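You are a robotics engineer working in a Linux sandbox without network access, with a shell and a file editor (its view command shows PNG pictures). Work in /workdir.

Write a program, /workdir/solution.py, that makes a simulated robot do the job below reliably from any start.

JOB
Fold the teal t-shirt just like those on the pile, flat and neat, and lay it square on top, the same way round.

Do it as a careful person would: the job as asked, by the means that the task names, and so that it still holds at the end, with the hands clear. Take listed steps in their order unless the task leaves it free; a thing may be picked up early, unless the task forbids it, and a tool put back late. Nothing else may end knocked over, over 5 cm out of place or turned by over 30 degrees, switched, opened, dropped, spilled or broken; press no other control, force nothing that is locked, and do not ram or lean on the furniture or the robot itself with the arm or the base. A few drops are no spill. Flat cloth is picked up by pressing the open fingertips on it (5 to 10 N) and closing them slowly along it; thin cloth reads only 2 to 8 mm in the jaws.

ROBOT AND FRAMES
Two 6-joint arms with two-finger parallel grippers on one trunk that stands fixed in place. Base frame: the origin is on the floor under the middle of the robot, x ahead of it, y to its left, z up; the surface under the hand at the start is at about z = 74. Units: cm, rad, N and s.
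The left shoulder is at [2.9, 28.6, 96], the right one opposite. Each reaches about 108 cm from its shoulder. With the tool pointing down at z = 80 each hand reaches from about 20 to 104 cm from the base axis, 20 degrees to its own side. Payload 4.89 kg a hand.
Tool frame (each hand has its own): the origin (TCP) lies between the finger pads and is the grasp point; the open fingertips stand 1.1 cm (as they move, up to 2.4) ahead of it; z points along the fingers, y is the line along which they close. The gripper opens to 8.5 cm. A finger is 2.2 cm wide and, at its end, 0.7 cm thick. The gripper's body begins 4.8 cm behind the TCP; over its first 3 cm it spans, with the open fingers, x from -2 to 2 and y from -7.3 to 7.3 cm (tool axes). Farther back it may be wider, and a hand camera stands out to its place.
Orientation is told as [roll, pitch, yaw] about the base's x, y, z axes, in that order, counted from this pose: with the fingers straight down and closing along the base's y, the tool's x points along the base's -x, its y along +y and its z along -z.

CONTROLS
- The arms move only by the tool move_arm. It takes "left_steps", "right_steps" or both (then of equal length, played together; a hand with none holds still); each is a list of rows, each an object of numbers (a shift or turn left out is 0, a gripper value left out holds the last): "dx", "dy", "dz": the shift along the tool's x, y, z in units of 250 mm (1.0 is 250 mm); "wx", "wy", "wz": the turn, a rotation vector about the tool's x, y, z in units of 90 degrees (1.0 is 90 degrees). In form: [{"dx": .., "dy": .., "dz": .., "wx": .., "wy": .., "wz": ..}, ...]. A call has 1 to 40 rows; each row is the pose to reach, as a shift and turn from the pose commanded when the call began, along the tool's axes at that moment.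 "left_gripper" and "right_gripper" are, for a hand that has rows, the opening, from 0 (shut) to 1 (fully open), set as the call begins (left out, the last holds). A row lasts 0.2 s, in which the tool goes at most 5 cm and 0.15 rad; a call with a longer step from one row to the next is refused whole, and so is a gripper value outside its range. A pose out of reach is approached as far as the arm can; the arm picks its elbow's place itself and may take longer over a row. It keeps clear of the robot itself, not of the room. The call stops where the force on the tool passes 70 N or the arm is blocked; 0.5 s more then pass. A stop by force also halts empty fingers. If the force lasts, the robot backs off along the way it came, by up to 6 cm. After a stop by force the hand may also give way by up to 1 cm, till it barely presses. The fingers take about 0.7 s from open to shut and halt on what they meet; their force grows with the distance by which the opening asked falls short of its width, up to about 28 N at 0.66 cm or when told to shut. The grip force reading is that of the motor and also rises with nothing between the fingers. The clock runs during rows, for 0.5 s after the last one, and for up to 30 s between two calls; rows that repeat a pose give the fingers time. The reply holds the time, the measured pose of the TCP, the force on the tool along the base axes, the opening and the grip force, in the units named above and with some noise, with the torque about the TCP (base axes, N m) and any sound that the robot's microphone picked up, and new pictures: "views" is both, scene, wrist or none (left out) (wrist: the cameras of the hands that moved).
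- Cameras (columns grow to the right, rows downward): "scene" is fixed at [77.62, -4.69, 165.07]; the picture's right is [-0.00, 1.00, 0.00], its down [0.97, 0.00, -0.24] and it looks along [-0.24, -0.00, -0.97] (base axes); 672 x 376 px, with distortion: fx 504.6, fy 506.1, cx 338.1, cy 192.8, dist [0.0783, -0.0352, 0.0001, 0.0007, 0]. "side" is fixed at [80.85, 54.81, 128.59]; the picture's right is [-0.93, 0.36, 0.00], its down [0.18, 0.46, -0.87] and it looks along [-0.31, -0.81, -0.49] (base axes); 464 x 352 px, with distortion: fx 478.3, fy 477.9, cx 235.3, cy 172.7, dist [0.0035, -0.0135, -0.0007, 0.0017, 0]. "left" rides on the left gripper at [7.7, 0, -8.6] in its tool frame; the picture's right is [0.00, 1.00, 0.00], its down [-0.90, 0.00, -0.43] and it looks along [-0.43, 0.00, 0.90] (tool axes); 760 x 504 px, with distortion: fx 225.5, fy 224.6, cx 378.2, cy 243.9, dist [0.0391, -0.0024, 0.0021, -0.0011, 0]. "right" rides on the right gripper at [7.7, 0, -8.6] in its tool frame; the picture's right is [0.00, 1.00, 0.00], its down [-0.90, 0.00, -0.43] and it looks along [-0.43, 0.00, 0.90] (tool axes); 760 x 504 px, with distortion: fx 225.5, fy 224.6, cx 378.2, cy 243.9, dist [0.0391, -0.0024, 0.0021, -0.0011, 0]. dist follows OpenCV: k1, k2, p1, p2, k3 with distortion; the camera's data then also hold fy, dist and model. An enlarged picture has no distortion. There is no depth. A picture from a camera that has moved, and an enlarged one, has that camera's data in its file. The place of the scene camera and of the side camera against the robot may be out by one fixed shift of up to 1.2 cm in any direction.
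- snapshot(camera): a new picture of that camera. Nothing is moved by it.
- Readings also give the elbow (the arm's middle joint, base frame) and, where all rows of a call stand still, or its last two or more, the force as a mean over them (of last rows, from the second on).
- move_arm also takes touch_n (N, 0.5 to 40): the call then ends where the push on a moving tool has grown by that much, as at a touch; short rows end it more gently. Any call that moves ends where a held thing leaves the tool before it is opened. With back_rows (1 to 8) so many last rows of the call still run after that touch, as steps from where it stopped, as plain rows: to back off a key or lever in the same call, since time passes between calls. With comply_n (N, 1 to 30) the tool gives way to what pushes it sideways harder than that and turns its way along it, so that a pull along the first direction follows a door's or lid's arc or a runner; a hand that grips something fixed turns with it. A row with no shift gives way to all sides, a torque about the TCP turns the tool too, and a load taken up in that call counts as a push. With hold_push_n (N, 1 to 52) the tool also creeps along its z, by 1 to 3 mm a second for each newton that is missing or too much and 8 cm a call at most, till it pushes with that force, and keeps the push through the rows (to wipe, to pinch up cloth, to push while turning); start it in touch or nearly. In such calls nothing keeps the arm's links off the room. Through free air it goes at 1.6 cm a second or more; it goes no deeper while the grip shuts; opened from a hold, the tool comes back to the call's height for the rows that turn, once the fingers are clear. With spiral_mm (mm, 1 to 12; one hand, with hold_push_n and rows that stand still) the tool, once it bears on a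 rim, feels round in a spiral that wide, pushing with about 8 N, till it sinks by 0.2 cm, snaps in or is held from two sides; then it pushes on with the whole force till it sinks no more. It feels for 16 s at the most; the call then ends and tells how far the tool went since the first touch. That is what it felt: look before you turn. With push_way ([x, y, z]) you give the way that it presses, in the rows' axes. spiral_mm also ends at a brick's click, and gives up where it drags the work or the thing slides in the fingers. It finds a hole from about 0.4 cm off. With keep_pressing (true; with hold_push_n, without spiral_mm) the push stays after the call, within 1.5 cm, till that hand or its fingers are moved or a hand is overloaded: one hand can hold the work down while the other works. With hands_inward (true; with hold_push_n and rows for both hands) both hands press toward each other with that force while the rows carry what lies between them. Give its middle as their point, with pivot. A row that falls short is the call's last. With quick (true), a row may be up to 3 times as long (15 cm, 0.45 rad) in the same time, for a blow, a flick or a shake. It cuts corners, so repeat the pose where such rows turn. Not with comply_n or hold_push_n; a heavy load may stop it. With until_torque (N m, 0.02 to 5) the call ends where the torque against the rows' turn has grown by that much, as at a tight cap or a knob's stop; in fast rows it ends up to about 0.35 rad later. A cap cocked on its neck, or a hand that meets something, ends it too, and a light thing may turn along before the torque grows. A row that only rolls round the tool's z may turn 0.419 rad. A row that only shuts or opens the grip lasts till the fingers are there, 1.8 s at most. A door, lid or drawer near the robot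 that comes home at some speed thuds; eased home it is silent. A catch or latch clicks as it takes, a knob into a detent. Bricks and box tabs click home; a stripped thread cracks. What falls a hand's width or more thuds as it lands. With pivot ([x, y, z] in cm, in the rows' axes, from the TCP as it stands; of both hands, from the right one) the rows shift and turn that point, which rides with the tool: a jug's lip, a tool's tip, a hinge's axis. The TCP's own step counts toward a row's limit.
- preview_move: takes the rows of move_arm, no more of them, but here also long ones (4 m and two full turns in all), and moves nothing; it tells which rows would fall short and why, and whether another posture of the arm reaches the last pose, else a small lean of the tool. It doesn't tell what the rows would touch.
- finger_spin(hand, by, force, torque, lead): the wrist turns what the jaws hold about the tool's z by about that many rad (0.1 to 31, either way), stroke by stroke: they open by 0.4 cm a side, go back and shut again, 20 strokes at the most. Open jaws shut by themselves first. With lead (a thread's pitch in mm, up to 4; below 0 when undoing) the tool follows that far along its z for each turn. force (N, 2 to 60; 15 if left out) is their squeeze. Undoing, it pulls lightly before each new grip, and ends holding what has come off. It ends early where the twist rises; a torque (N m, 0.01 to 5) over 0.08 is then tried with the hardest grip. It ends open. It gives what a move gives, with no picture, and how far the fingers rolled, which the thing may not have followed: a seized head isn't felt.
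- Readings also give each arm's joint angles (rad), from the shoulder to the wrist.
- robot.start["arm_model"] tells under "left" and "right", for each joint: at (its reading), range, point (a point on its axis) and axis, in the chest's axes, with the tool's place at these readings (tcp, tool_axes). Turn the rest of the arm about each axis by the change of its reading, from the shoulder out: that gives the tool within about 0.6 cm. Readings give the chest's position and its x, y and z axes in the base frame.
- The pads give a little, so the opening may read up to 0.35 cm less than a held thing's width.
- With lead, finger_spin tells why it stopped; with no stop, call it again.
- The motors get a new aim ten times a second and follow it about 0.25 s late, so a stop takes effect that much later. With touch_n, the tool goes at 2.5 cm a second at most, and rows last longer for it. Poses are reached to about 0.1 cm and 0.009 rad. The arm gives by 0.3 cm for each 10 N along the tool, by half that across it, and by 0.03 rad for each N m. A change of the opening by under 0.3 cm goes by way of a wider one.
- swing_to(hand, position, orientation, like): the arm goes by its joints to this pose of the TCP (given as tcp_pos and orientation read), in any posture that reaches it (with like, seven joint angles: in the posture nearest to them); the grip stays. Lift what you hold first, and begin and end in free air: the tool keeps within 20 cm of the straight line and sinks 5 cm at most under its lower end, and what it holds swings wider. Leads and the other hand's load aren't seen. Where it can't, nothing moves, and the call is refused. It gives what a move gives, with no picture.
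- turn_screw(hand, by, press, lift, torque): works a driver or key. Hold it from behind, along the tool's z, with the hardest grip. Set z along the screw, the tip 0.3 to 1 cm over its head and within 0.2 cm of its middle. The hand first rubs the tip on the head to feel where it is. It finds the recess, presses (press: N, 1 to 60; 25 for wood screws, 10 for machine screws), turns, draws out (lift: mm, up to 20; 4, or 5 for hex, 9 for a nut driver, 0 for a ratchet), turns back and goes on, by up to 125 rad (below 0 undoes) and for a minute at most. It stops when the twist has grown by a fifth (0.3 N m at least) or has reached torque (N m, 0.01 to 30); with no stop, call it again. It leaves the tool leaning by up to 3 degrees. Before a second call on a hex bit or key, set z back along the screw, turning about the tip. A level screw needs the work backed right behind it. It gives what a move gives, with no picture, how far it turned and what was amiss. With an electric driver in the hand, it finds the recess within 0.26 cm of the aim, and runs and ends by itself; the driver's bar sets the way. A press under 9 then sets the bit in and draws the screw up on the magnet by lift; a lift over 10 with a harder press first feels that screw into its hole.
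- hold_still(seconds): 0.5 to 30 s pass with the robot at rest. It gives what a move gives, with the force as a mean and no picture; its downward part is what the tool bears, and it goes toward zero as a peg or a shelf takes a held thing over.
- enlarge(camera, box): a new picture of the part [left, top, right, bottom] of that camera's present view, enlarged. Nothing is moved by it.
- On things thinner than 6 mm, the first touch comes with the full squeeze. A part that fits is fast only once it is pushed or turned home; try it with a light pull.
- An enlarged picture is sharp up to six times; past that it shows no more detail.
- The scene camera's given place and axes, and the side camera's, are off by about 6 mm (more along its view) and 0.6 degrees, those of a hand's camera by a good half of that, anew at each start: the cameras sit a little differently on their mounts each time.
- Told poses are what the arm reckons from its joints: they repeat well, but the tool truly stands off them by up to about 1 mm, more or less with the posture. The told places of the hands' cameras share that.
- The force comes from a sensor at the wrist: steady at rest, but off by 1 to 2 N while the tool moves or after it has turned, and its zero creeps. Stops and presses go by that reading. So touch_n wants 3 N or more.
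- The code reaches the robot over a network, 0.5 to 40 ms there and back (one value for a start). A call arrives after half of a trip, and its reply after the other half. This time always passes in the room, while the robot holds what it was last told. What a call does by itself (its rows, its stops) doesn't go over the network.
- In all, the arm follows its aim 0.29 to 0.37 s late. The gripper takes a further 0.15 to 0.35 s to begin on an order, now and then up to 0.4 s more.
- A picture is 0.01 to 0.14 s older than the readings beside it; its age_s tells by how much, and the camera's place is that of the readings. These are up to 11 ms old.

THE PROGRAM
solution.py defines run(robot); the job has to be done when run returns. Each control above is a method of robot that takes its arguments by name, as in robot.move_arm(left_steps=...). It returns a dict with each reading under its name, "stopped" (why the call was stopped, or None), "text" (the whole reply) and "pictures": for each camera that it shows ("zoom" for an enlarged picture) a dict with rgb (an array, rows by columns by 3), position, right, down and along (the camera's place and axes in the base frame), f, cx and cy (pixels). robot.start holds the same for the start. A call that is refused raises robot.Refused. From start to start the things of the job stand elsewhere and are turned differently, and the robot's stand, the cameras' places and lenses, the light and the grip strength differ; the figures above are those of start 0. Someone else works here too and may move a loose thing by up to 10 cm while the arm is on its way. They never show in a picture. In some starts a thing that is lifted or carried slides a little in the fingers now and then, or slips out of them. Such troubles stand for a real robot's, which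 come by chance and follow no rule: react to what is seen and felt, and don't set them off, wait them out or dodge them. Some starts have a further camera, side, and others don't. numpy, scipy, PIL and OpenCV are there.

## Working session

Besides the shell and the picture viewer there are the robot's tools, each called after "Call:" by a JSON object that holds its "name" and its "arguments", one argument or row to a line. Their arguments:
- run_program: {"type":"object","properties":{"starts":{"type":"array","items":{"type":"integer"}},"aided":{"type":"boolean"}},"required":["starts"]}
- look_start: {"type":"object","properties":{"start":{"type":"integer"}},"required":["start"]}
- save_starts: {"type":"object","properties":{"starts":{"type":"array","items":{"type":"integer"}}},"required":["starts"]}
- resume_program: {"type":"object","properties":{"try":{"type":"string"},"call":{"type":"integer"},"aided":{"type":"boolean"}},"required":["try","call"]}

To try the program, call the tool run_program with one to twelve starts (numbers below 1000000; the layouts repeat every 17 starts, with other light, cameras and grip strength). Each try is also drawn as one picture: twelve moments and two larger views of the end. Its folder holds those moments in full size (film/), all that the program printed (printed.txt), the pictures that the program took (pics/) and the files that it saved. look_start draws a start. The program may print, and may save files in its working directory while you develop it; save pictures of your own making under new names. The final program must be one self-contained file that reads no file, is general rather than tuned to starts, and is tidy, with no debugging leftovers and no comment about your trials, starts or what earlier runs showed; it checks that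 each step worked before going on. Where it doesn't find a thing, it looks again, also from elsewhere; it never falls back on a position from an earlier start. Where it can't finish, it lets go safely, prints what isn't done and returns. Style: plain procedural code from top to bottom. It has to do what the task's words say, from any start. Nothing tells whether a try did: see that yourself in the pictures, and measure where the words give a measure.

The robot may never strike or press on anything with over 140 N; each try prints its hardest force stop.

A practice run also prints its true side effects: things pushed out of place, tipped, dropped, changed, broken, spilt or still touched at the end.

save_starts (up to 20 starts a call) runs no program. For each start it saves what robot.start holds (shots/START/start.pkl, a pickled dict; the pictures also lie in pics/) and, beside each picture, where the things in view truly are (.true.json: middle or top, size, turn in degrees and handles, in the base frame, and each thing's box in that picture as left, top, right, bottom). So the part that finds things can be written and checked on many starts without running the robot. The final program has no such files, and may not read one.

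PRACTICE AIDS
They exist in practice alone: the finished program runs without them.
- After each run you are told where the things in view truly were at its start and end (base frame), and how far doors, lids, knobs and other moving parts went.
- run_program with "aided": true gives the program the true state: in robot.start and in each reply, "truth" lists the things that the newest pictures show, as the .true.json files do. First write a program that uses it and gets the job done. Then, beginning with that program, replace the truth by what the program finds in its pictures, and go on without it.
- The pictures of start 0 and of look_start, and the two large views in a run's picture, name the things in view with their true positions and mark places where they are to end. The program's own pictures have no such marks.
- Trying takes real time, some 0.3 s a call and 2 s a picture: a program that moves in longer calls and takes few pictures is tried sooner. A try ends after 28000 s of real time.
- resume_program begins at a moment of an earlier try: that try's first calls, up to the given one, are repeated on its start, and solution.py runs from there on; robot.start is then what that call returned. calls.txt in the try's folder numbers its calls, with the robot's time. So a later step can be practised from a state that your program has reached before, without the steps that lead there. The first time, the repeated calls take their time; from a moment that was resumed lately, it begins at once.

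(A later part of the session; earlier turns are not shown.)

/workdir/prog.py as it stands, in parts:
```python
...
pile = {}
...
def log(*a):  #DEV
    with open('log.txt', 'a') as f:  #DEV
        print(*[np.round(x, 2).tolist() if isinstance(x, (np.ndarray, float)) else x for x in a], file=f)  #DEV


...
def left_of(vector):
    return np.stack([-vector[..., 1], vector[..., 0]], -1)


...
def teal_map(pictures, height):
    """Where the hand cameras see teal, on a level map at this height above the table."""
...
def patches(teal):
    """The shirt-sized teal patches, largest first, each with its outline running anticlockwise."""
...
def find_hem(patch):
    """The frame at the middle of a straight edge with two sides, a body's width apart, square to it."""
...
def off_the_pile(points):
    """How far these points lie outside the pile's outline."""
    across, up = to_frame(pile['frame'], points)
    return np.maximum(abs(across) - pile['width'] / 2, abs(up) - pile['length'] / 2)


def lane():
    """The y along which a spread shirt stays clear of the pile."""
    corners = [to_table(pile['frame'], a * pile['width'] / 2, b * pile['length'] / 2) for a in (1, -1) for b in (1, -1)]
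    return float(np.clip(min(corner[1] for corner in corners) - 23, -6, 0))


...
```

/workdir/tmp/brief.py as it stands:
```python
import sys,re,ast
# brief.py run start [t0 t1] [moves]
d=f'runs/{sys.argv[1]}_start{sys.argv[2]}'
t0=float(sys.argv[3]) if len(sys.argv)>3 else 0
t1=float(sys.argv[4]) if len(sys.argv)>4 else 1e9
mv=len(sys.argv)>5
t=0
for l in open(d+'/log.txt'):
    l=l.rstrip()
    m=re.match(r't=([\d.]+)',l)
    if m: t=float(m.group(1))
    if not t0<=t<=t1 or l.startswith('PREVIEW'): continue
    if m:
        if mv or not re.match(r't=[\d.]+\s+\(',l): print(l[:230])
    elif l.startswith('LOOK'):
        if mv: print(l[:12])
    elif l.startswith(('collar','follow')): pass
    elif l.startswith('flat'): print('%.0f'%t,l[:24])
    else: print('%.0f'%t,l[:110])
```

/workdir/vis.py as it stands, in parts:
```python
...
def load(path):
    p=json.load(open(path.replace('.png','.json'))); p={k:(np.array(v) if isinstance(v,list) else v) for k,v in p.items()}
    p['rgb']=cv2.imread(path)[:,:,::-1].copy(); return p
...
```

View /workdir/tmp/a.png

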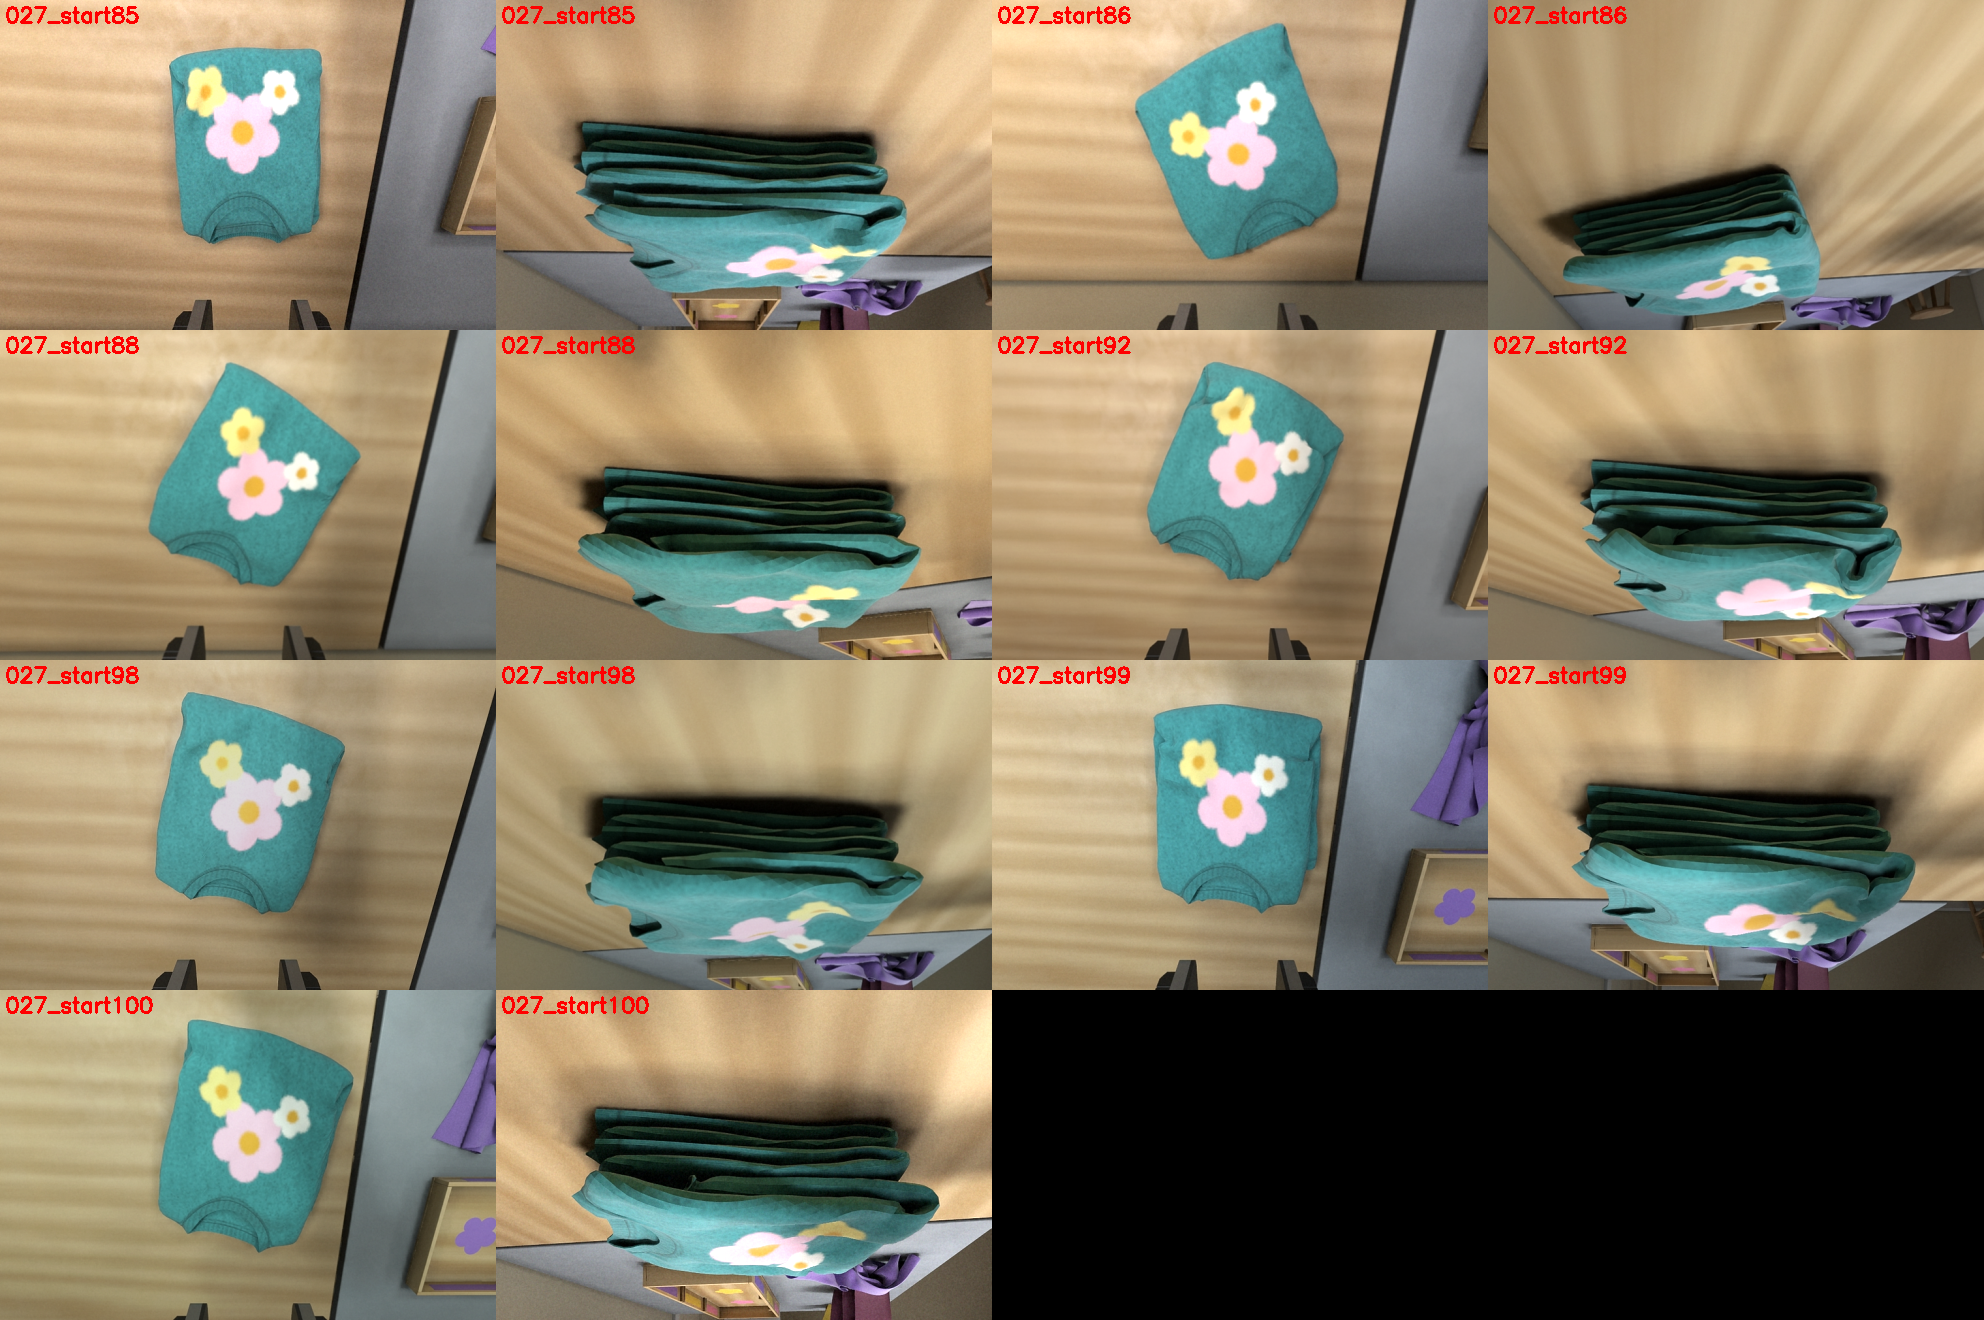

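```bash
cd /workdir && grep -l 'left the tool' runs/*/log.txt | tr '\n' ' '; echo; grep -l 'PILE MOVED' runs/*/log.txt | tr '\n' ' '; echo; cat > tmp/holds.py <<'EOF'
import sys,re,ast,glob,numpy as np
N=['H1','H2','S1','S2','C']
for d in sorted(glob.glob(f'runs/{sys.argv[1]}_start*'),key=lambda s:int(s.split('start')[1])):
    L=open(d+'/log.txt').read().split('\n'); last=None; out=[]
    pos={}
    laid=None
    for i,l in enumerate(L):
        if l.startswith('t='):
            hs=re.findall(r"\('([lr])', (\[[^\]]*\]), (\[[^\]]*\]), ([\d.-]+), ([\d.-]+)\)",l)
            for h,p,f,o,g in hs: pos[h]=np.array(ast.literal_eval(p))
            if len(hs)==2 and all(abs(pos[h][0]-35)<1 and pos[h][2]<80 for h in 'lr') and all(float(x[3])<2.5 for x in hs): laid=dict(pos)
        if l.startswith('LOOK') and laid:
            m=re.match(r'LOOK ([\d.]+) (\[\[\[.*\]\]\]\]) ',l)
            if not m: continue
            c,own,neck,top,cor=ast.literal_eval(m.group(2))[0]
            P=np.array(own+[neck])[:,:2]
            s=''
            for h in 'lr':
                dd=np.linalg.norm(P-laid[h][:2],axis=1); s+='%s(%2.0f) '%(N[dd.argmin()],dd.min())
            hem=next((x for x in L[i+1:i+4] if x.startswith('hem')),'hem 0 0').split()
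            o=np.argsort(-P[:,0])[:3]
            nx=next((x for x in L[i+1:i+5] if x.startswith('PINCH')),'')[6:32]
            print(d[5:],m.group(1).rjust(6),s,'span %.0f'%(laid['l'][1]-laid['r'][1]),'hem',hem[1],hem[-1][:-3].rjust(4),'|',' '.join('%s[%.0f,%.0f]'%(N[k],*P[k]) for k in o),nx)
            laid=None
EOF
python3 tmp/holds.py 027 | awk '$2>56'; python3 tmp/holds.py 026 | cut -c1-70; python3 tmp/holds.py 025 | cut -c1-70
```

```text
runs/005_start5/log.txt runs/008_start5/log.txt runs/025_start57/log.txt runs/027_start86/log.txt 
runs/027_start86/log.txt runs/027_start99/log.txt 
027_start85   78.6 S2( 2) S1( 1)  span 44 hem 0.46  917 | H2[61,-11] H1[60,20] C[46,2] 
027_start85  135.0 H1( 2) S1( 1)  span 49 hem 3.49  872 | S2[64,12] C[54,-12] H2[52,5] ('right', [56.3, -7.9], 0.
027_start85  153.7 H1( 1) C( 3)  span 42 hem 2.6  536 | S1[58,-17] S2[49,-7] H2[38,-7] 
027_start85  191.3 S1( 2) S2( 2)  span 47 hem 0.51  981 | H2[63,13] H1[61,-18] C[42,2] 
027_start85  257.1 S2( 0) S1( 2)  span 42 hem 0.55  947 | H1[62,20] H2[60,-12] C[42,4] 
027_start85  357.0 H1( 3) H2( 3)  span 13 hem 0      | S1[42,-5] S2[41,4] C[34,-1] 
027_start86  246.1 C( 3) H2( 0)  span 40 hem 2.88  597 | S1[53,5] H1[50,-14] S2[41,15] ('right', [48.2, -13.3], 1
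027_start86  264.0 C( 3) H1( 2)  span 39 hem 2.64  477 | S1[48,0] H2[47,-13] S2[39,12] 
027_start86  305.0 H1( 1) C( 4)  span 44 hem 4.28  863 | H2[55,14] S1[54,-18] S2[49,1] ('right', [53.0, -16.7], 1
027_start86  324.8 H1( 5) S1( 1)  span 47 hem 3.02  809 | S2[57,14] H2[51,7] C[50,-11] ('left', [35.4, -21.1], 1.
027_start86  397.9 S1( 1) H1( 3)  span 44 hem 3.08  857 | S2[60,-16] C[54,10] H2[51,-4] ('right', [58.6, -15.2], 1
027_start86  419.8 S1( 1) S2( 2)  span 46 hem 0.85  950 | H1[63,-15] H2[62,14] C[44,2] ('left', [61.7, 13.0], -1.
027_start86  475.3 S2( 4) S1( 2)  span 41 hem 0.58   97 | H1[63,16] H2[59,-14] C[43,5] 
027_start87  101.1 C( 5) H2( 2)  span 47 hem 3.5  924 | H1[56,-12] S2[54,21] S1[49,2] ('left', [53.4, 19.2], -1.
027_start87  120.9 S2( 2) H2( 1)  span 52 hem 3.03  799 | S1[60,-11] H1[54,-2] C[51,14] ('left', [34.9, -22.4], -1
027_start87  160.4 H2( 2) C( 5)  span 45 hem 3.73  717 | S1[52,1] S2[48,-23] H1[46,11] ('right', [47.3, -21.7], 0
027_start87  178.8 H2( 6) S2( 3)  span 50 hem 2.94  566 | H1[50,8] S1[47,1] S2[37,-22] 
027_start87  215.2 S2( 2) H2( 9)  span 42 hem 1.69  620 | H1[55,-0] S1[50,-18] H2[44,-24] ('right', [48.0, -18.2], 1
027_start87  233.3 S2( 7) S1( 3)  span 44 hem 2.88  641 | H1[50,-4] C[40,6] H2[39,-16] ('left', [35.0, -19.7], -1
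027_start87  270.6 S1( 1) S2( 2)  span 47 hem 2.98  432 | H1[46,8] C[36,2] S1[35,24] ('right', [47.2, 4.7], 1.2
027_start87  289.2 S1( 3) H1( 4)  span 25 hem 2.7  772 | S2[63,-12] C[52,12] H1[36,-9] ('left', [60.7, -11.1], -0
027_start87  324.6 S2( 3) S1( 3)  span 47 hem 0.73 1050 | H2[64,-14] H1[63,16] C[40,1] 
027_start88   78.9 S2( 1) S1( 1)  span 42 hem 0.57  912 | H2[61,-17] H1[61,15] C[40,-6] 
027_start90  260.7 C( 3) H1( 1)  span 44 hem 2.84  676 | S1[53,19] S2[50,3] H2[46,-13] ('left', [52.3, 17.2], -1.
027_start90  279.6 S1( 0) H1( 2)  span 48 hem 3.15  868 | S2[63,-10] C[53,14] H2[51,-6] ('left', [34.1, -24.0], -1
027_start90  318.5 H1( 2) S1( 1)  span 45 hem 2.99  727 | S2[57,8] H2[47,12] C[43,-14] ('right', [54.6, 6.1], 1.4
027_start90  341.3 H1( 9) S2( 3)  span 28 hem 3.58 1039 | C[53,-16] S1[51,-2] H2[51,25] ('left', [56.7, -12.8], -1
027_start90  378.2 C( 2) H1( 1)  span 45 hem 3.84  754 | S2[53,2] H2[51,-10] S1[50,23] ('right', [49.9, -9.6], 1.
027_start90  396.5 C( 3) H2( 1)  span 40 hem 2.94  548 | S1[48,10] H1[45,-14] S2[44,-6] 
027_start90  431.4 H2( 0) S2( 7)  span 45 hem 2.79  857 | S1[61,16] C[54,-9] H1[50,10] ('right', [55.4, -4.9], 1.
027_start90  454.6 H2( 4) C( 1)  span 38 hem 4.02  689 | S2[57,-13] H1[53,17] S1[49,-4] ('left', [35.0, -18.3], 0.
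027_start90  509.9 C( 2) H2( 2)  span 44 hem 4.21  708 | H1[53,-17] S2[50,15] S1[44,7] ('left', [49.2, 13.9], -1.
027_start90  540.2 S2( 1) H2( 3)  span 45 hem 0      | S1[65,-9] C[55,15] H1[47,-8] 
027_start91  170.4 H2( 0) S2( 1)  span 46 hem 1.85  766 | S1[57,2] H1[52,9] C[46,-17] ('right', [56.8, -0.9], 1.
027_start91  188.5 H2( 6) S1( 5)  span 34 hem 1.81  113 | H1[56,22] S2[52,-8] C[49,-20] ('left', [57.3, -16.3], -0
027_start92  210.1 H2( 5) C( 6)  span 43 hem 2.51  740 | S1[58,0] S2[44,-19] H1[42,15] ('left', [56.1, 0.5], -1.2
027_start92  232.6 S1( 2) C( 8)  span 33 hem 1.68  732 | H2[62,16] H1[54,-1] C[38,-9] ('left', [32.8, -14.3], 0.
027_start92  287.3 S2( 3) H2( 1)  span 47 hem 3.49   90 | S1[63,-12] C[54,12] H1[51,-3] ('left', [55.8, 7.0], -0.9
027_start92  306.0 C( 5) H2( 1)  span 39 hem 4.14   79 | S2[59,16] H1[54,-14] S1[48,6] ('left', [35.8, -18.6], -1
027_start92  341.7 H2( 2) C( 9)  span 43 hem 2.18  589 | H1[52,9] S1[49,4] S2[45,-20] ('right', [43.6, -18.4], 1
027_start92  360.6 H2( 2) S2( 3)  span 47 hem 3.17  804 | S1[58,15] C[51,-8] H1[48,8] ('left', [34.8, -18.1], -1
027_start92  400.3 S2( 2) H2( 1)  span 45 hem 3.26  871 | S1[61,-4] C[48,18] H1[47,-2] ('right', [58.9, -4.2], 1.
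027_start92  422.6 S2( 8) S1( 1)  span 38 hem 0.76  943 | H1[62,17] H2[59,-11] C[41,6] ('left', [60.7, 15.3], -1.
027_start94  221.1 S2( 1) S1( 1)  span 41 hem 0.74 1007 | H1[65,13] H2[59,-16] C[40,-3] 
027_start94  431.4 S2( 2) H2( 1)  span 46 hem 3.4  915 | S1[62,-12] C[54,11] H1[51,-4] ('left', [56.7, 7.0], -1.0
027_start94  452.9 C( 3) H2( 2)  span 37 hem 4.33  923 | H1[59,-13] S2[58,21] S1[51,7] ('left', [35.6, -18.6], 1.
027_start94  496.4 H2( 2) C( 5)  span 40 hem 3.11  660 | H1[55,10] S1[50,5] S2[45,-22] ('right', [44.1, -20.2], 0
027_start94  519.1 H2( 9) S2( 1)  span 44 hem 3.04  802 | S1[57,15] H1[52,8] C[50,-9] ('left', [34.4, -18.8], -1
027_start98  229.4 S2( 0) S1( 1)  span 42 hem 0.89 1076 | H2[65,-14] H1[62,18] C[41,1] 
027_start99  284.9 S2( 2) H2( 0)  span 47 hem 3.45   93 | S1[62,-12] C[55,12] H1[47,-3] ('left', [56.3, 7.9], -1.0
027_start99  303.8 C( 2) H2( 2)  span 41 hem 4.18  960 | S2[60,18] H1[59,-13] S1[49,6] ('left', [34.6, -18.8], -1
027_start99  339.5 H2( 2) C( 6)  span 43 hem 2.57  682 | H1[54,11] S1[51,6] S2[47,-20] ('right', [46.2, -18.8], 1
027_start99  357.4 H2( 5) S2( 1)  span 47 hem 3.01  773 | S1[56,15] H1[50,8] C[49,-10] ('left', [34.5, -21.7], 1.
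027_start99  393.0 S2( 2) H2( 3)  span 45 hem 2.68  748 | S1[56,-7] H1[50,2] C[48,18] ('right', [54.5, -6.7], 0.
027_start99  411.4 S2( 6) S1( 1)  span 40 hem 1.12  944 | H2[62,-12] H1[61,16] C[42,4] ('left', [60.5, 14.7], -1.
027_start100  229.1 S1( 2) H1( 0)  span 52 hem 2.85  991 | S2[63,-9] C[52,14] H2[46,-4] ('left', [59.2, 0.1], -1.2
027_start100  246.8 S2( 7) H1( 1)  span 36 hem 2.52 1101 | H2[60,-16] S1[51,15] C[44,24] ('left', [58.9, -13.9], -0
027_start100  287.5 H2( 2) S2( 2)  span 50 hem 3.39  855 | S1[61,11] H1[51,6] C[51,-13] ('right', [53.4, -9.1], 0.
027_start100  309.5 H2( 1) C( 1)  span 42 hem 2.42  588 | S2[58,-15] S1[49,-6] H1[37,-4] 
027_start100  347.2 S2( 2) S1( 5)  span 43 hem 0.43  930 | H1[62,8] H2[55,-22] C[46,1] 
026_start68   51.6 S2( 1) S1( 2)  span 43 hem 0.7  984 | H2[62,-11] H1
026_start69   56.8 S2( 1) S1( 2)  span 42 hem 0.6  976 | H2[62,-11] H1
026_start70   49.9 S2( 2) S1( 1)  span 43 hem 0.45  967 | H2[61,-11] H
026_start71   54.0 S2( 1) S1( 1)  span 43 hem 0.62  984 | H2[61,-17] H
026_start73   51.8 S2( 1) S1( 1)  span 44 hem 0.43  972 | H2[62,-12] H
026_start73  151.2 H1( 3) H2( 3)  span 13 hem 0      | S1[40,-1] S2[40
026_start74   48.6 S2( 1) S1( 2)  span 44 hem 0.66  963 | H1[61,20] H2
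026_start74  143.9 H1( 3) H2( 4)  span 13 hem 0      | S1[44,-1] S2[44
026_start75   52.6 S2( 2) S1( 2)  span 43 hem 0.51  963 | H2[61,-11] H
026_start77   50.3 S2( 1) S1( 2)  span 43 hem 0.6  948 | H1[60,20] H2[
026_start80   50.8 S2( 1) S1( 2)  span 44 hem 0.52  984 | H2[62,-17] H
026_start81   47.5 S2( 1) S1( 2)  span 42 hem 0.45  966 | H2[62,-13] H
026_start82   52.7 S2( 1) H2( 5)  span 43 hem 3.06  857 | S1[60,-11] C
026_start82   70.5 S2( 3) S1( 1)  span 43 hem 1.07  839 | H2[59,-8] H1
026_start82  161.8 H1( 4) H2( 3)  span 13 hem 0      | S1[44,1] S2[44,
026_start83   51.0 S2( 1) S1( 1)  span 43 hem 0.55  981 | H2[62,-12] H
025_start51   50.8 S2( 1) S1( 2)  span 44 hem 0.46  946 | H1[61,19] H2
025_start51  141.6 H1( 3) H2( 4)  span 14 hem 0      | S1[43,-3] S2[40
025_start52   49.2 S2( 2) S1( 1)  span 43 hem 0.53  933 | H2[61,-11] H
025_start53   53.3 S2( 2) S1( 1)  span 42 hem 0.51  982 | H2[62,-11] H
025_start53  154.8 H1( 5) H2( 4)  span 13 hem 0      | S2[41,12] S1[40
025_start55   52.1 S2( 2) S1( 1)  span 43 hem 0.87  998 | H2[61,-11] H
025_start56   52.3 S2( 2) S1( 2)  span 42 hem 0.57  949 | H1[61,20] H2
025_start57   48.9 S2( 1) S1( 1)  span 43 hem 0.54  992 | H2[62,-11] H
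025_start57  142.8 H1( 3) H2( 4)  span 14 hem 0      | S1[42,-4] S2[41
025_start61   48.9 S2( 2) S1( 1)  span 42 hem 0.51  976 | H2[62,-11] H
025_start62   48.2 S2( 1) S1( 3)  span 42 hem 0.8  101 | H2[63,-11] H1
025_start63   55.8 S2( 2) S1( 2)  span 43 hem 0.61  968 | H2[62,-17] H
025_start64   46.1 S2( 2) S1( 1)  span 43 hem 0.79  984 | H2[62,-10] H
025_start65   49.9 S2( 1) S1( 3)  span 45 hem 0.81 1010 | H2[62,-10] H
025_start65  150.3 H1( 3) H2( 4)  span 13 hem 0      | S2[43,-4] S1[42
025_start67   52.9 S2( 2) S1( 3)  span 43 hem 0.62  993 | H2[62,-10] H
```

```bash
cd /workdir && grep -B2 -A2 'left the tool' runs/025_start57/log.txt runs/027_start86/log.txt | cut -c1-220; grep -A1 -B1 'PILE MOVED' runs/027_start86/log.txt runs/027_start99/log.txt | cut -c1-100; grep 'PILE' runs/027_start86/log.txt runs/027_start99/log.txt; python3 tmp/brief.py 027 100 465 480 m | cut -c1-330; grep 'PREVIEW' runs/027_start100/log.txt | tail -1 | cut -c1-400; sed -n 1,30p vis.py
```

```text
runs/025_start57/log.txt-t=206.5  ('l', [64.04, 35.39, 85.39], [0.4, -0.1, -0.3], 7.03, 0.0)
runs/025_start57/log.txt-t=209.3  ('l', [64.07, 35.44, 80.77], [-0.6, -0.7, 7.5], 7.17, 2.5)
runs/025_start57/log.txt:t=210.5 stopped in row 2 (left hand): the held thing left the tool; the comman ('l', [64.04, 35.46, 84.33], [0.1, 0.3, 0.0], 7.73, 0.1)
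runs/025_start57/log.txt-t=212.6  ('l', [65.83, 35.38, 110.46], [-0.3, 0.2, 0.0], 3.47, 0.0)
runs/025_start57/log.txt-LOOK 212.6 [[[60.9, 34.6, 79.4], [[66.2, 41.3, 79.1], [68.6, 31.5, 78.5], [64.2, 31.8, 78.8], [65.8, 32.4, 80.1]], [73.0, 36.4, 78.3], 81.4, [[50.6, 41.9, 79.0], [52.9, 24.7, 78.9], [74.2, 27.6, 
--
runs/027_start86/log.txt-t=363.7  ('l', [46.13, 16.03, 76.76], [-1.1, -3.5, 13.3], 0.43, 19.8)
runs/027_start86/log.txt-t=366.9  ('l', [58.01, 19.44, 114.39], [-0.6, -1.0, 0.4], 0.4, 20.2) ('r', [58.05, -19.39, 114.44], [-2.4, 0.8, 3.1], 0.48, 1.9)
runs/027_start86/log.txt:t=369.2 stopped in row 2 (right hand): the held thing left the tool; the comma ('l', [58.04, 22.95, 114.43], [-0.5, 0.4, 0.0], 0.4, 20.1) ('r', [58.0, -22.99, 114.47], [0.1, 0.3, 0.6], 0.0, 16.0)
runs/027_start86/log.txt-t=372.2  ('r', [44.97, -35.92, 104.42], [1.6, 0.2, -2.1], 3.48, 0.1)
runs/027_start86/log.txt-t=378.9  ('l', [38.91, 23.95, 79.86], [-7.1, 1.6, 6.0], 0.4, 19.9)
runs/027_start86/log.txt-LOOK 197.7 [[[66.9, 39.3, 79.6], [[71.8, 46.5, 78.6], [74.2, 40.0, 78.7], [
runs/027_start86/log.txt:PILE MOVED [71.59, 43.87]
runs/027_start86/log.txt-t=199.2  ('l', [51.33, 14.96, 116.31], [-0.3, -0.9, -2.0], 3.52, 0.1) ('r',
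--
runs/027_start86/log.txt-LOOK 227.5 [[[40.2, 7.7, 75.6], [[38.5, -10.6, 74.1], [50.3, -14.3, 74.2], 
runs/027_start86/log.txt:PILE MOVED [68.16, 39.46]
runs/027_start86/log.txt-tail 39.95
--
runs/027_start99/log.txt-LOOK 214.9 [[[55.7, 50.4, 79.4], [[64.7, 56.2, 79.2], [62.3, 46.5, 79.7], [
runs/027_start99/log.txt:PILE MOVED [59.66, 52.7]
runs/027_start99/log.txt-t=217.1  ('l', [51.31, 14.87, 116.28], [-0.1, 0.5, -0.7], 3.53, 0.1) ('r', 
--
runs/027_start99/log.txt-LOOK 265.7 [[[39.1, -1.0, 75.6], [[29.4, 0.8, 74.1], [38.7, -23.8, 77.5], [
runs/027_start99/log.txt:PILE MOVED [57.11, 49.87]
runs/027_start99/log.txt-tail 42.72
runs/027_start86/log.txt:PILE [80.3, 44.67] -67.8 18.16 21.8 4.01 [-0.15, -4.68]
runs/027_start86/log.txt:PILE [80.28, 44.59] -67.64 18.17 21.9 4.01 [-0.09, -4.62]
runs/027_start86/log.txt:PILE [80.28, 44.61] -67.94 18.16 21.91 4.01 [-0.14, -4.63]
runs/027_start86/log.txt:PILE [69.33, 39.7] -65.07 18.15 21.97 4.01 [0.07, -4.69]
runs/027_start86/log.txt:PILE MOVED [71.59, 43.87]
runs/027_start86/log.txt:PILE MOVED [68.16, 39.46]
runs/027_start86/log.txt:PILE [69.3, 39.77] -65.6 18.17 21.9 4.01 [-0.07, -4.68]
runs/027_start99/log.txt:PILE [57.37, 50.37] -89.97 18.25 21.74 4.01 [-0.24, -4.61]
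runs/027_start99/log.txt:PILE [57.37, 50.37] -90.0 18.25 21.75 4.01 [-0.17, -4.63]
runs/027_start99/log.txt:PILE MOVED [59.66, 52.7]
runs/027_start99/log.txt:PILE MOVED [57.11, 49.87]
runs/027_start99/log.txt:PILE [57.24, 50.38] -90.0 18.25 21.98 4.01 [-0.18, -4.54]
t=468.1  ('l', [49.47, 58.98, 81.69], [2.5, -2.0, 0.5], 0.76, 20.3) ('r', [46.19, 42.68, 81.44], [-2.6, 3.2, 4.2], 0.67, 19.9)
t=469.4  ('l', [49.4, 59.09, 81.72], [2.1, 0.9, -0.7], 2.48, 0.0) ('r', [46.13, 42.63, 81.43], [-4.3, -0.3, 3.5], 2.48, 0.1)
t=470.2  right hand out of reach, approached as far as the arm can: row 1 (row 1: the arm would meet the other arm; short by 0.8 cm and 0.017 rad) ('l', [47.2, 60.47, 81.95], [1.4, 0.7, -0.4], 2.44, 0.1) ('r', [44.3, 42.3, 81.52],
t=471.7  right hand out of reach, approached as far as the arm can: row 1 (row 1: the arm would meet the other arm; short by 3.0 cm and 0.0 rad) ('r', [44.3, 42.3, 81.52], [-4.0, -0.5, 3.1], 3.53, 0.0)
t=473.0  ('r', [49.36, 37.3, 89.57], [-4.1, 0.0, 2.7], 3.49, 0.0)
t=477.1  ('r', [45.17, -36.03, 104.28], [-0.5, 0.0, 0.8], 3.49, 0.0)
PREVIEW {'stopped': None, 'text': 'every row is in reach', 'every row is in reach': ''}
import numpy as np, cv2, json, pickle
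def load(path):
    p=json.load(open(path.replace('.png','.json'))); p={k:(np.array(v) if isinstance(v,list) else v) for k,v in p.items()}
    p['rgb']=cv2.imread(path)[:,:,::-1].copy(); return p
def project(p,P):
    d=np.asarray(P,float)-p['position']
    z=d@p['along']; zz=np.where(z>1e-3,z,np.nan)
    x=d@p['right']/zz; y=d@p['down']/zz
    k1,k2,p1,p2,k3=p.get('dist',np.zeros(5))
    r2=x*x+y*y; g=1+k1*r2+k2*r2*r2+k3*r2**3
    g=np.where(r2<(5 if p['f']<300 else 1.2),g,np.nan)
    u=x*g+2*p1*x*y+p2*(r2+2*x*x); v=y*g+p1*(r2+2*y*y)+2*p2*x*y
    return np.stack([u*p['f']+p['cx'],v*p.get('fy',p['f'])+p['cy']],-1)
def top(p,z=74.3,x0=10,x1=105,y0=-75,y1=75,s=4):
    X,Y=np.meshgrid(x1-np.arange(int((x1-x0)*s))/s,y1-np.arange(int((y1-y0)*s))/s,indexing='ij')
    uv=np.nan_to_num(project(p,np.stack([X,Y,X*0+z],-1)),nan=-10).astype(np.float32)
    return cv2.remap(p['rgb'],uv[...,0],uv[...,1],cv2.INTER_LINEAR)
def grid(im,x1=105,y1=75,s=4,step=10):
    im=np.ascontiguousarray(im)
    for x in range(0,120,step):
        r=int((x1-x)*s); 
        if 0<=r<im.shape[0]: im[r,::4]=255; cv2.putText(im,str(x),(0,r),0,0.35,(255,0,0))
    for y in range(-80,90,step):
        c=int((y1-y)*s)
        if 0<=c<im.shape[1]: im[::4,c]=255; cv2.putText(im,str(y),(c,10),0,0.35,(255,0,0))
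    return im
def sheet(ims,cols,name,h=None):
    if h: ims=[cv2.resize(i,(int(i.shape[1]*h/i.shape[0]),h),interpolation=cv2.INTER_AREA) for i in ims]
    H=max(i.shape[0] for i in ims);W=max(i.shape[1] for i in ims)
    ims=[np.pad(i,((0,H-i.shape[0]),(0,W-i.shape[1]),(0,0))) for i in ims]
```

```bash
cd /workdir && cp prog.py old/prog_027.py && cat > tmp/diag.py <<'EOF'
import sys,re,ast,glob,os,numpy as np
sys.path.insert(0,'/workdir')
import prog as P
from vis import load
P.log=lambda *a:None
N=['H1','H2','S1','S2','C']; res=[]
for d in sorted(glob.glob(f'runs/{sys.argv[1]}_start*'),key=lambda s:int(s.split('start')[1])):
    L=open(d+'/log.txt').read().split('\n'); pos={}; laid=None; k=-1
    nums=sorted({os.path.basename(f)[:3] for f in glob.glob(d+'/pics/*_left.png')+glob.glob(d+'/pics/*_right.png')})[1:]
    for i,l in enumerate(L):
        if l.startswith('PILE') and 'MOVED' not in l:
            m=re.match(r'PILE (\[.*?\]) (\S+) (\S+) (\S+) (\S+)',l); a=np.radians(float(m.group(2))+90); up=np.array([np.cos(a),np.sin(a)])
            P.pile.update(frame=(np.array(ast.literal_eval(m.group(1))),P.left_of(up),up),width=float(m.group(3)),length=float(m.group(4)),height=4.0)
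        if l.startswith('t='):
            hs=re.findall(r"\('([lr])', (\[[^\]]*\]), (\[[^\]]*\]), ([\d.-]+), ([\d.-]+)\)",l)
            for h,p,f,o,g in hs: pos[h]=np.array(ast.literal_eval(p))
            if len(hs)==2 and all(abs(pos[h][0]-35)<1 and pos[h][2]<80 for h in 'lr') and all(float(x[3])<2.5 for x in hs): laid=dict(pos)
        if l.startswith('LOOK'):
            k+=1
            m=re.match(r'LOOK ([\d.]+) (\[\[\[.*\]\]\]\]) ',l)
            if laid and m and laid['l'][1]-laid['r'][1]>20:
                c,own,neck,top,cor=ast.literal_eval(m.group(2))[0]; Q=np.array(own+[neck])[:,:2]
                ids=[N[np.linalg.norm(Q-laid[h][:2],axis=1).argmin()] for h in 'lr']
                ps=[load(f) for f in glob.glob(f'{d}/pics/{nums[k]}_*.png') if 'zoom' not in f]
                t=P.teal_map(ps,0.3); t[P.off_the_pile(P.MAP_XY)<1.5]=0; sh=P.patches(t)[0]
                if not P.find_hem(sh):
                    low=sh['outline'][np.argmax(sh['outline'][:,0])]; span=laid['l'][1]-laid['r'][1]
                    kind='diag' if set(ids) in ({'H1','S1'},{'H2','S2'}) else 'H+C ' if 'C' in ids and any('H' in x for x in ids) else 'othr'
                    hs=1 if 'H' in ids[0] else -1
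                    res.append((kind,round(span+low[0]),round(span),round(low[0]),'toward H %.0f'%(hs*(low[1]-P.lane())),round(sh['area']),len(ps),d[5:],m.group(1)))
            laid=None
for r in sorted(res): print(*r)
EOF
python3 tmp/diag.py 027
```

```text
H+C  89 39 49 toward H 10 478 2 027_start86 264.0
H+C  92 40 52 toward H 11 549 2 027_start90 396.5
H+C  93 40 53 toward H -5 598 1 027_start86 246.1
H+C  94 40 54 toward H 10 660 1 027_start94 496.4
H+C  96 38 57 toward H -12 689 2 027_start90 454.6
H+C  97 37 59 toward H 13 924 2 027_start94 452.9
H+C  97 43 53 toward H 7 590 1 027_start92 341.7
H+C  97 43 54 toward H 10 683 1 027_start99 339.5
H+C  97 44 54 toward H -17 677 1 027_start90 260.7
H+C  97 44 54 toward H 12 708 1 027_start90 509.9
H+C  97 45 52 toward H -0 754 1 027_start90 378.2
H+C  97 45 52 toward H 1 717 1 027_start87 160.4
H+C  98 39 59 toward H -15 794 2 027_start92 306.0
H+C  99 44 55 toward H 14 863 1 027_start86 305.0
H+C  100 42 57 toward H -16 537 2 027_start85 153.7
H+C  100 42 58 toward H -15 589 2 027_start100 309.5
H+C  100 43 57 toward H 1 740 1 027_start92 210.1
H+C  101 41 60 toward H -17 961 2 027_start99 303.8
H+C  105 47 58 toward H 13 924 1 027_start87 101.1
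diag 88 25 63 toward H 12 772 2 027_start87 289.2
diag 96 42 54 toward H 1 620 1 027_start87 215.2
diag 101 44 56 toward H 15 803 2 027_start94 519.1
diag 101 45 56 toward H 6 749 1 027_start99 393.0
diag 101 45 56 toward H 8 727 1 027_start90 318.5
diag 101 50 50 toward H 8 566 2 027_start87 178.8
diag 102 47 56 toward H 14 774 2 027_start99 357.4
diag 104 44 60 toward H 15 858 1 027_start86 397.9
diag 104 47 57 toward H 14 805 2 027_start92 360.6
diag 105 46 59 toward H 1 767 1 027_start91 170.4
diag 105 47 57 toward H 11 809 2 027_start86 324.8
diag 106 45 60 toward H 4 871 1 027_start92 400.3
diag 106 45 61 toward H 15 857 1 027_start90 431.4
diag 108 46 62 toward H 12 916 1 027_start94 431.4
diag 109 47 62 toward H 12 935 1 027_start99 284.9
diag 110 47 63 toward H 12 909 1 027_start92 287.3
diag 110 48 62 toward H 10 869 2 027_start90 279.6
diag 111 50 61 toward H 11 856 1 027_start100 287.5
diag 112 49 63 toward H 11 873 1 027_start85 135.0
diag 112 52 60 toward H 11 799 2 027_start87 120.9
diag 115 52 63 toward H 9 991 1 027_start100 229.1
diag 125 45 80 toward H -57 134 1 027_start90 540.2
othr 88 28 59 toward H 5 1039 2 027_start90 341.3
othr 95 34 60 toward H -3 1136 2 027_start91 188.5
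othr 96 33 63 toward H -10 732 2 027_start92 232.6
othr 96 47 49 toward H -8 433 1 027_start87 270.6
othr 97 36 61 toward H 14 1101 2 027_start100 246.8
othr 99 44 55 toward H -1 642 2 027_start87 233.3
```

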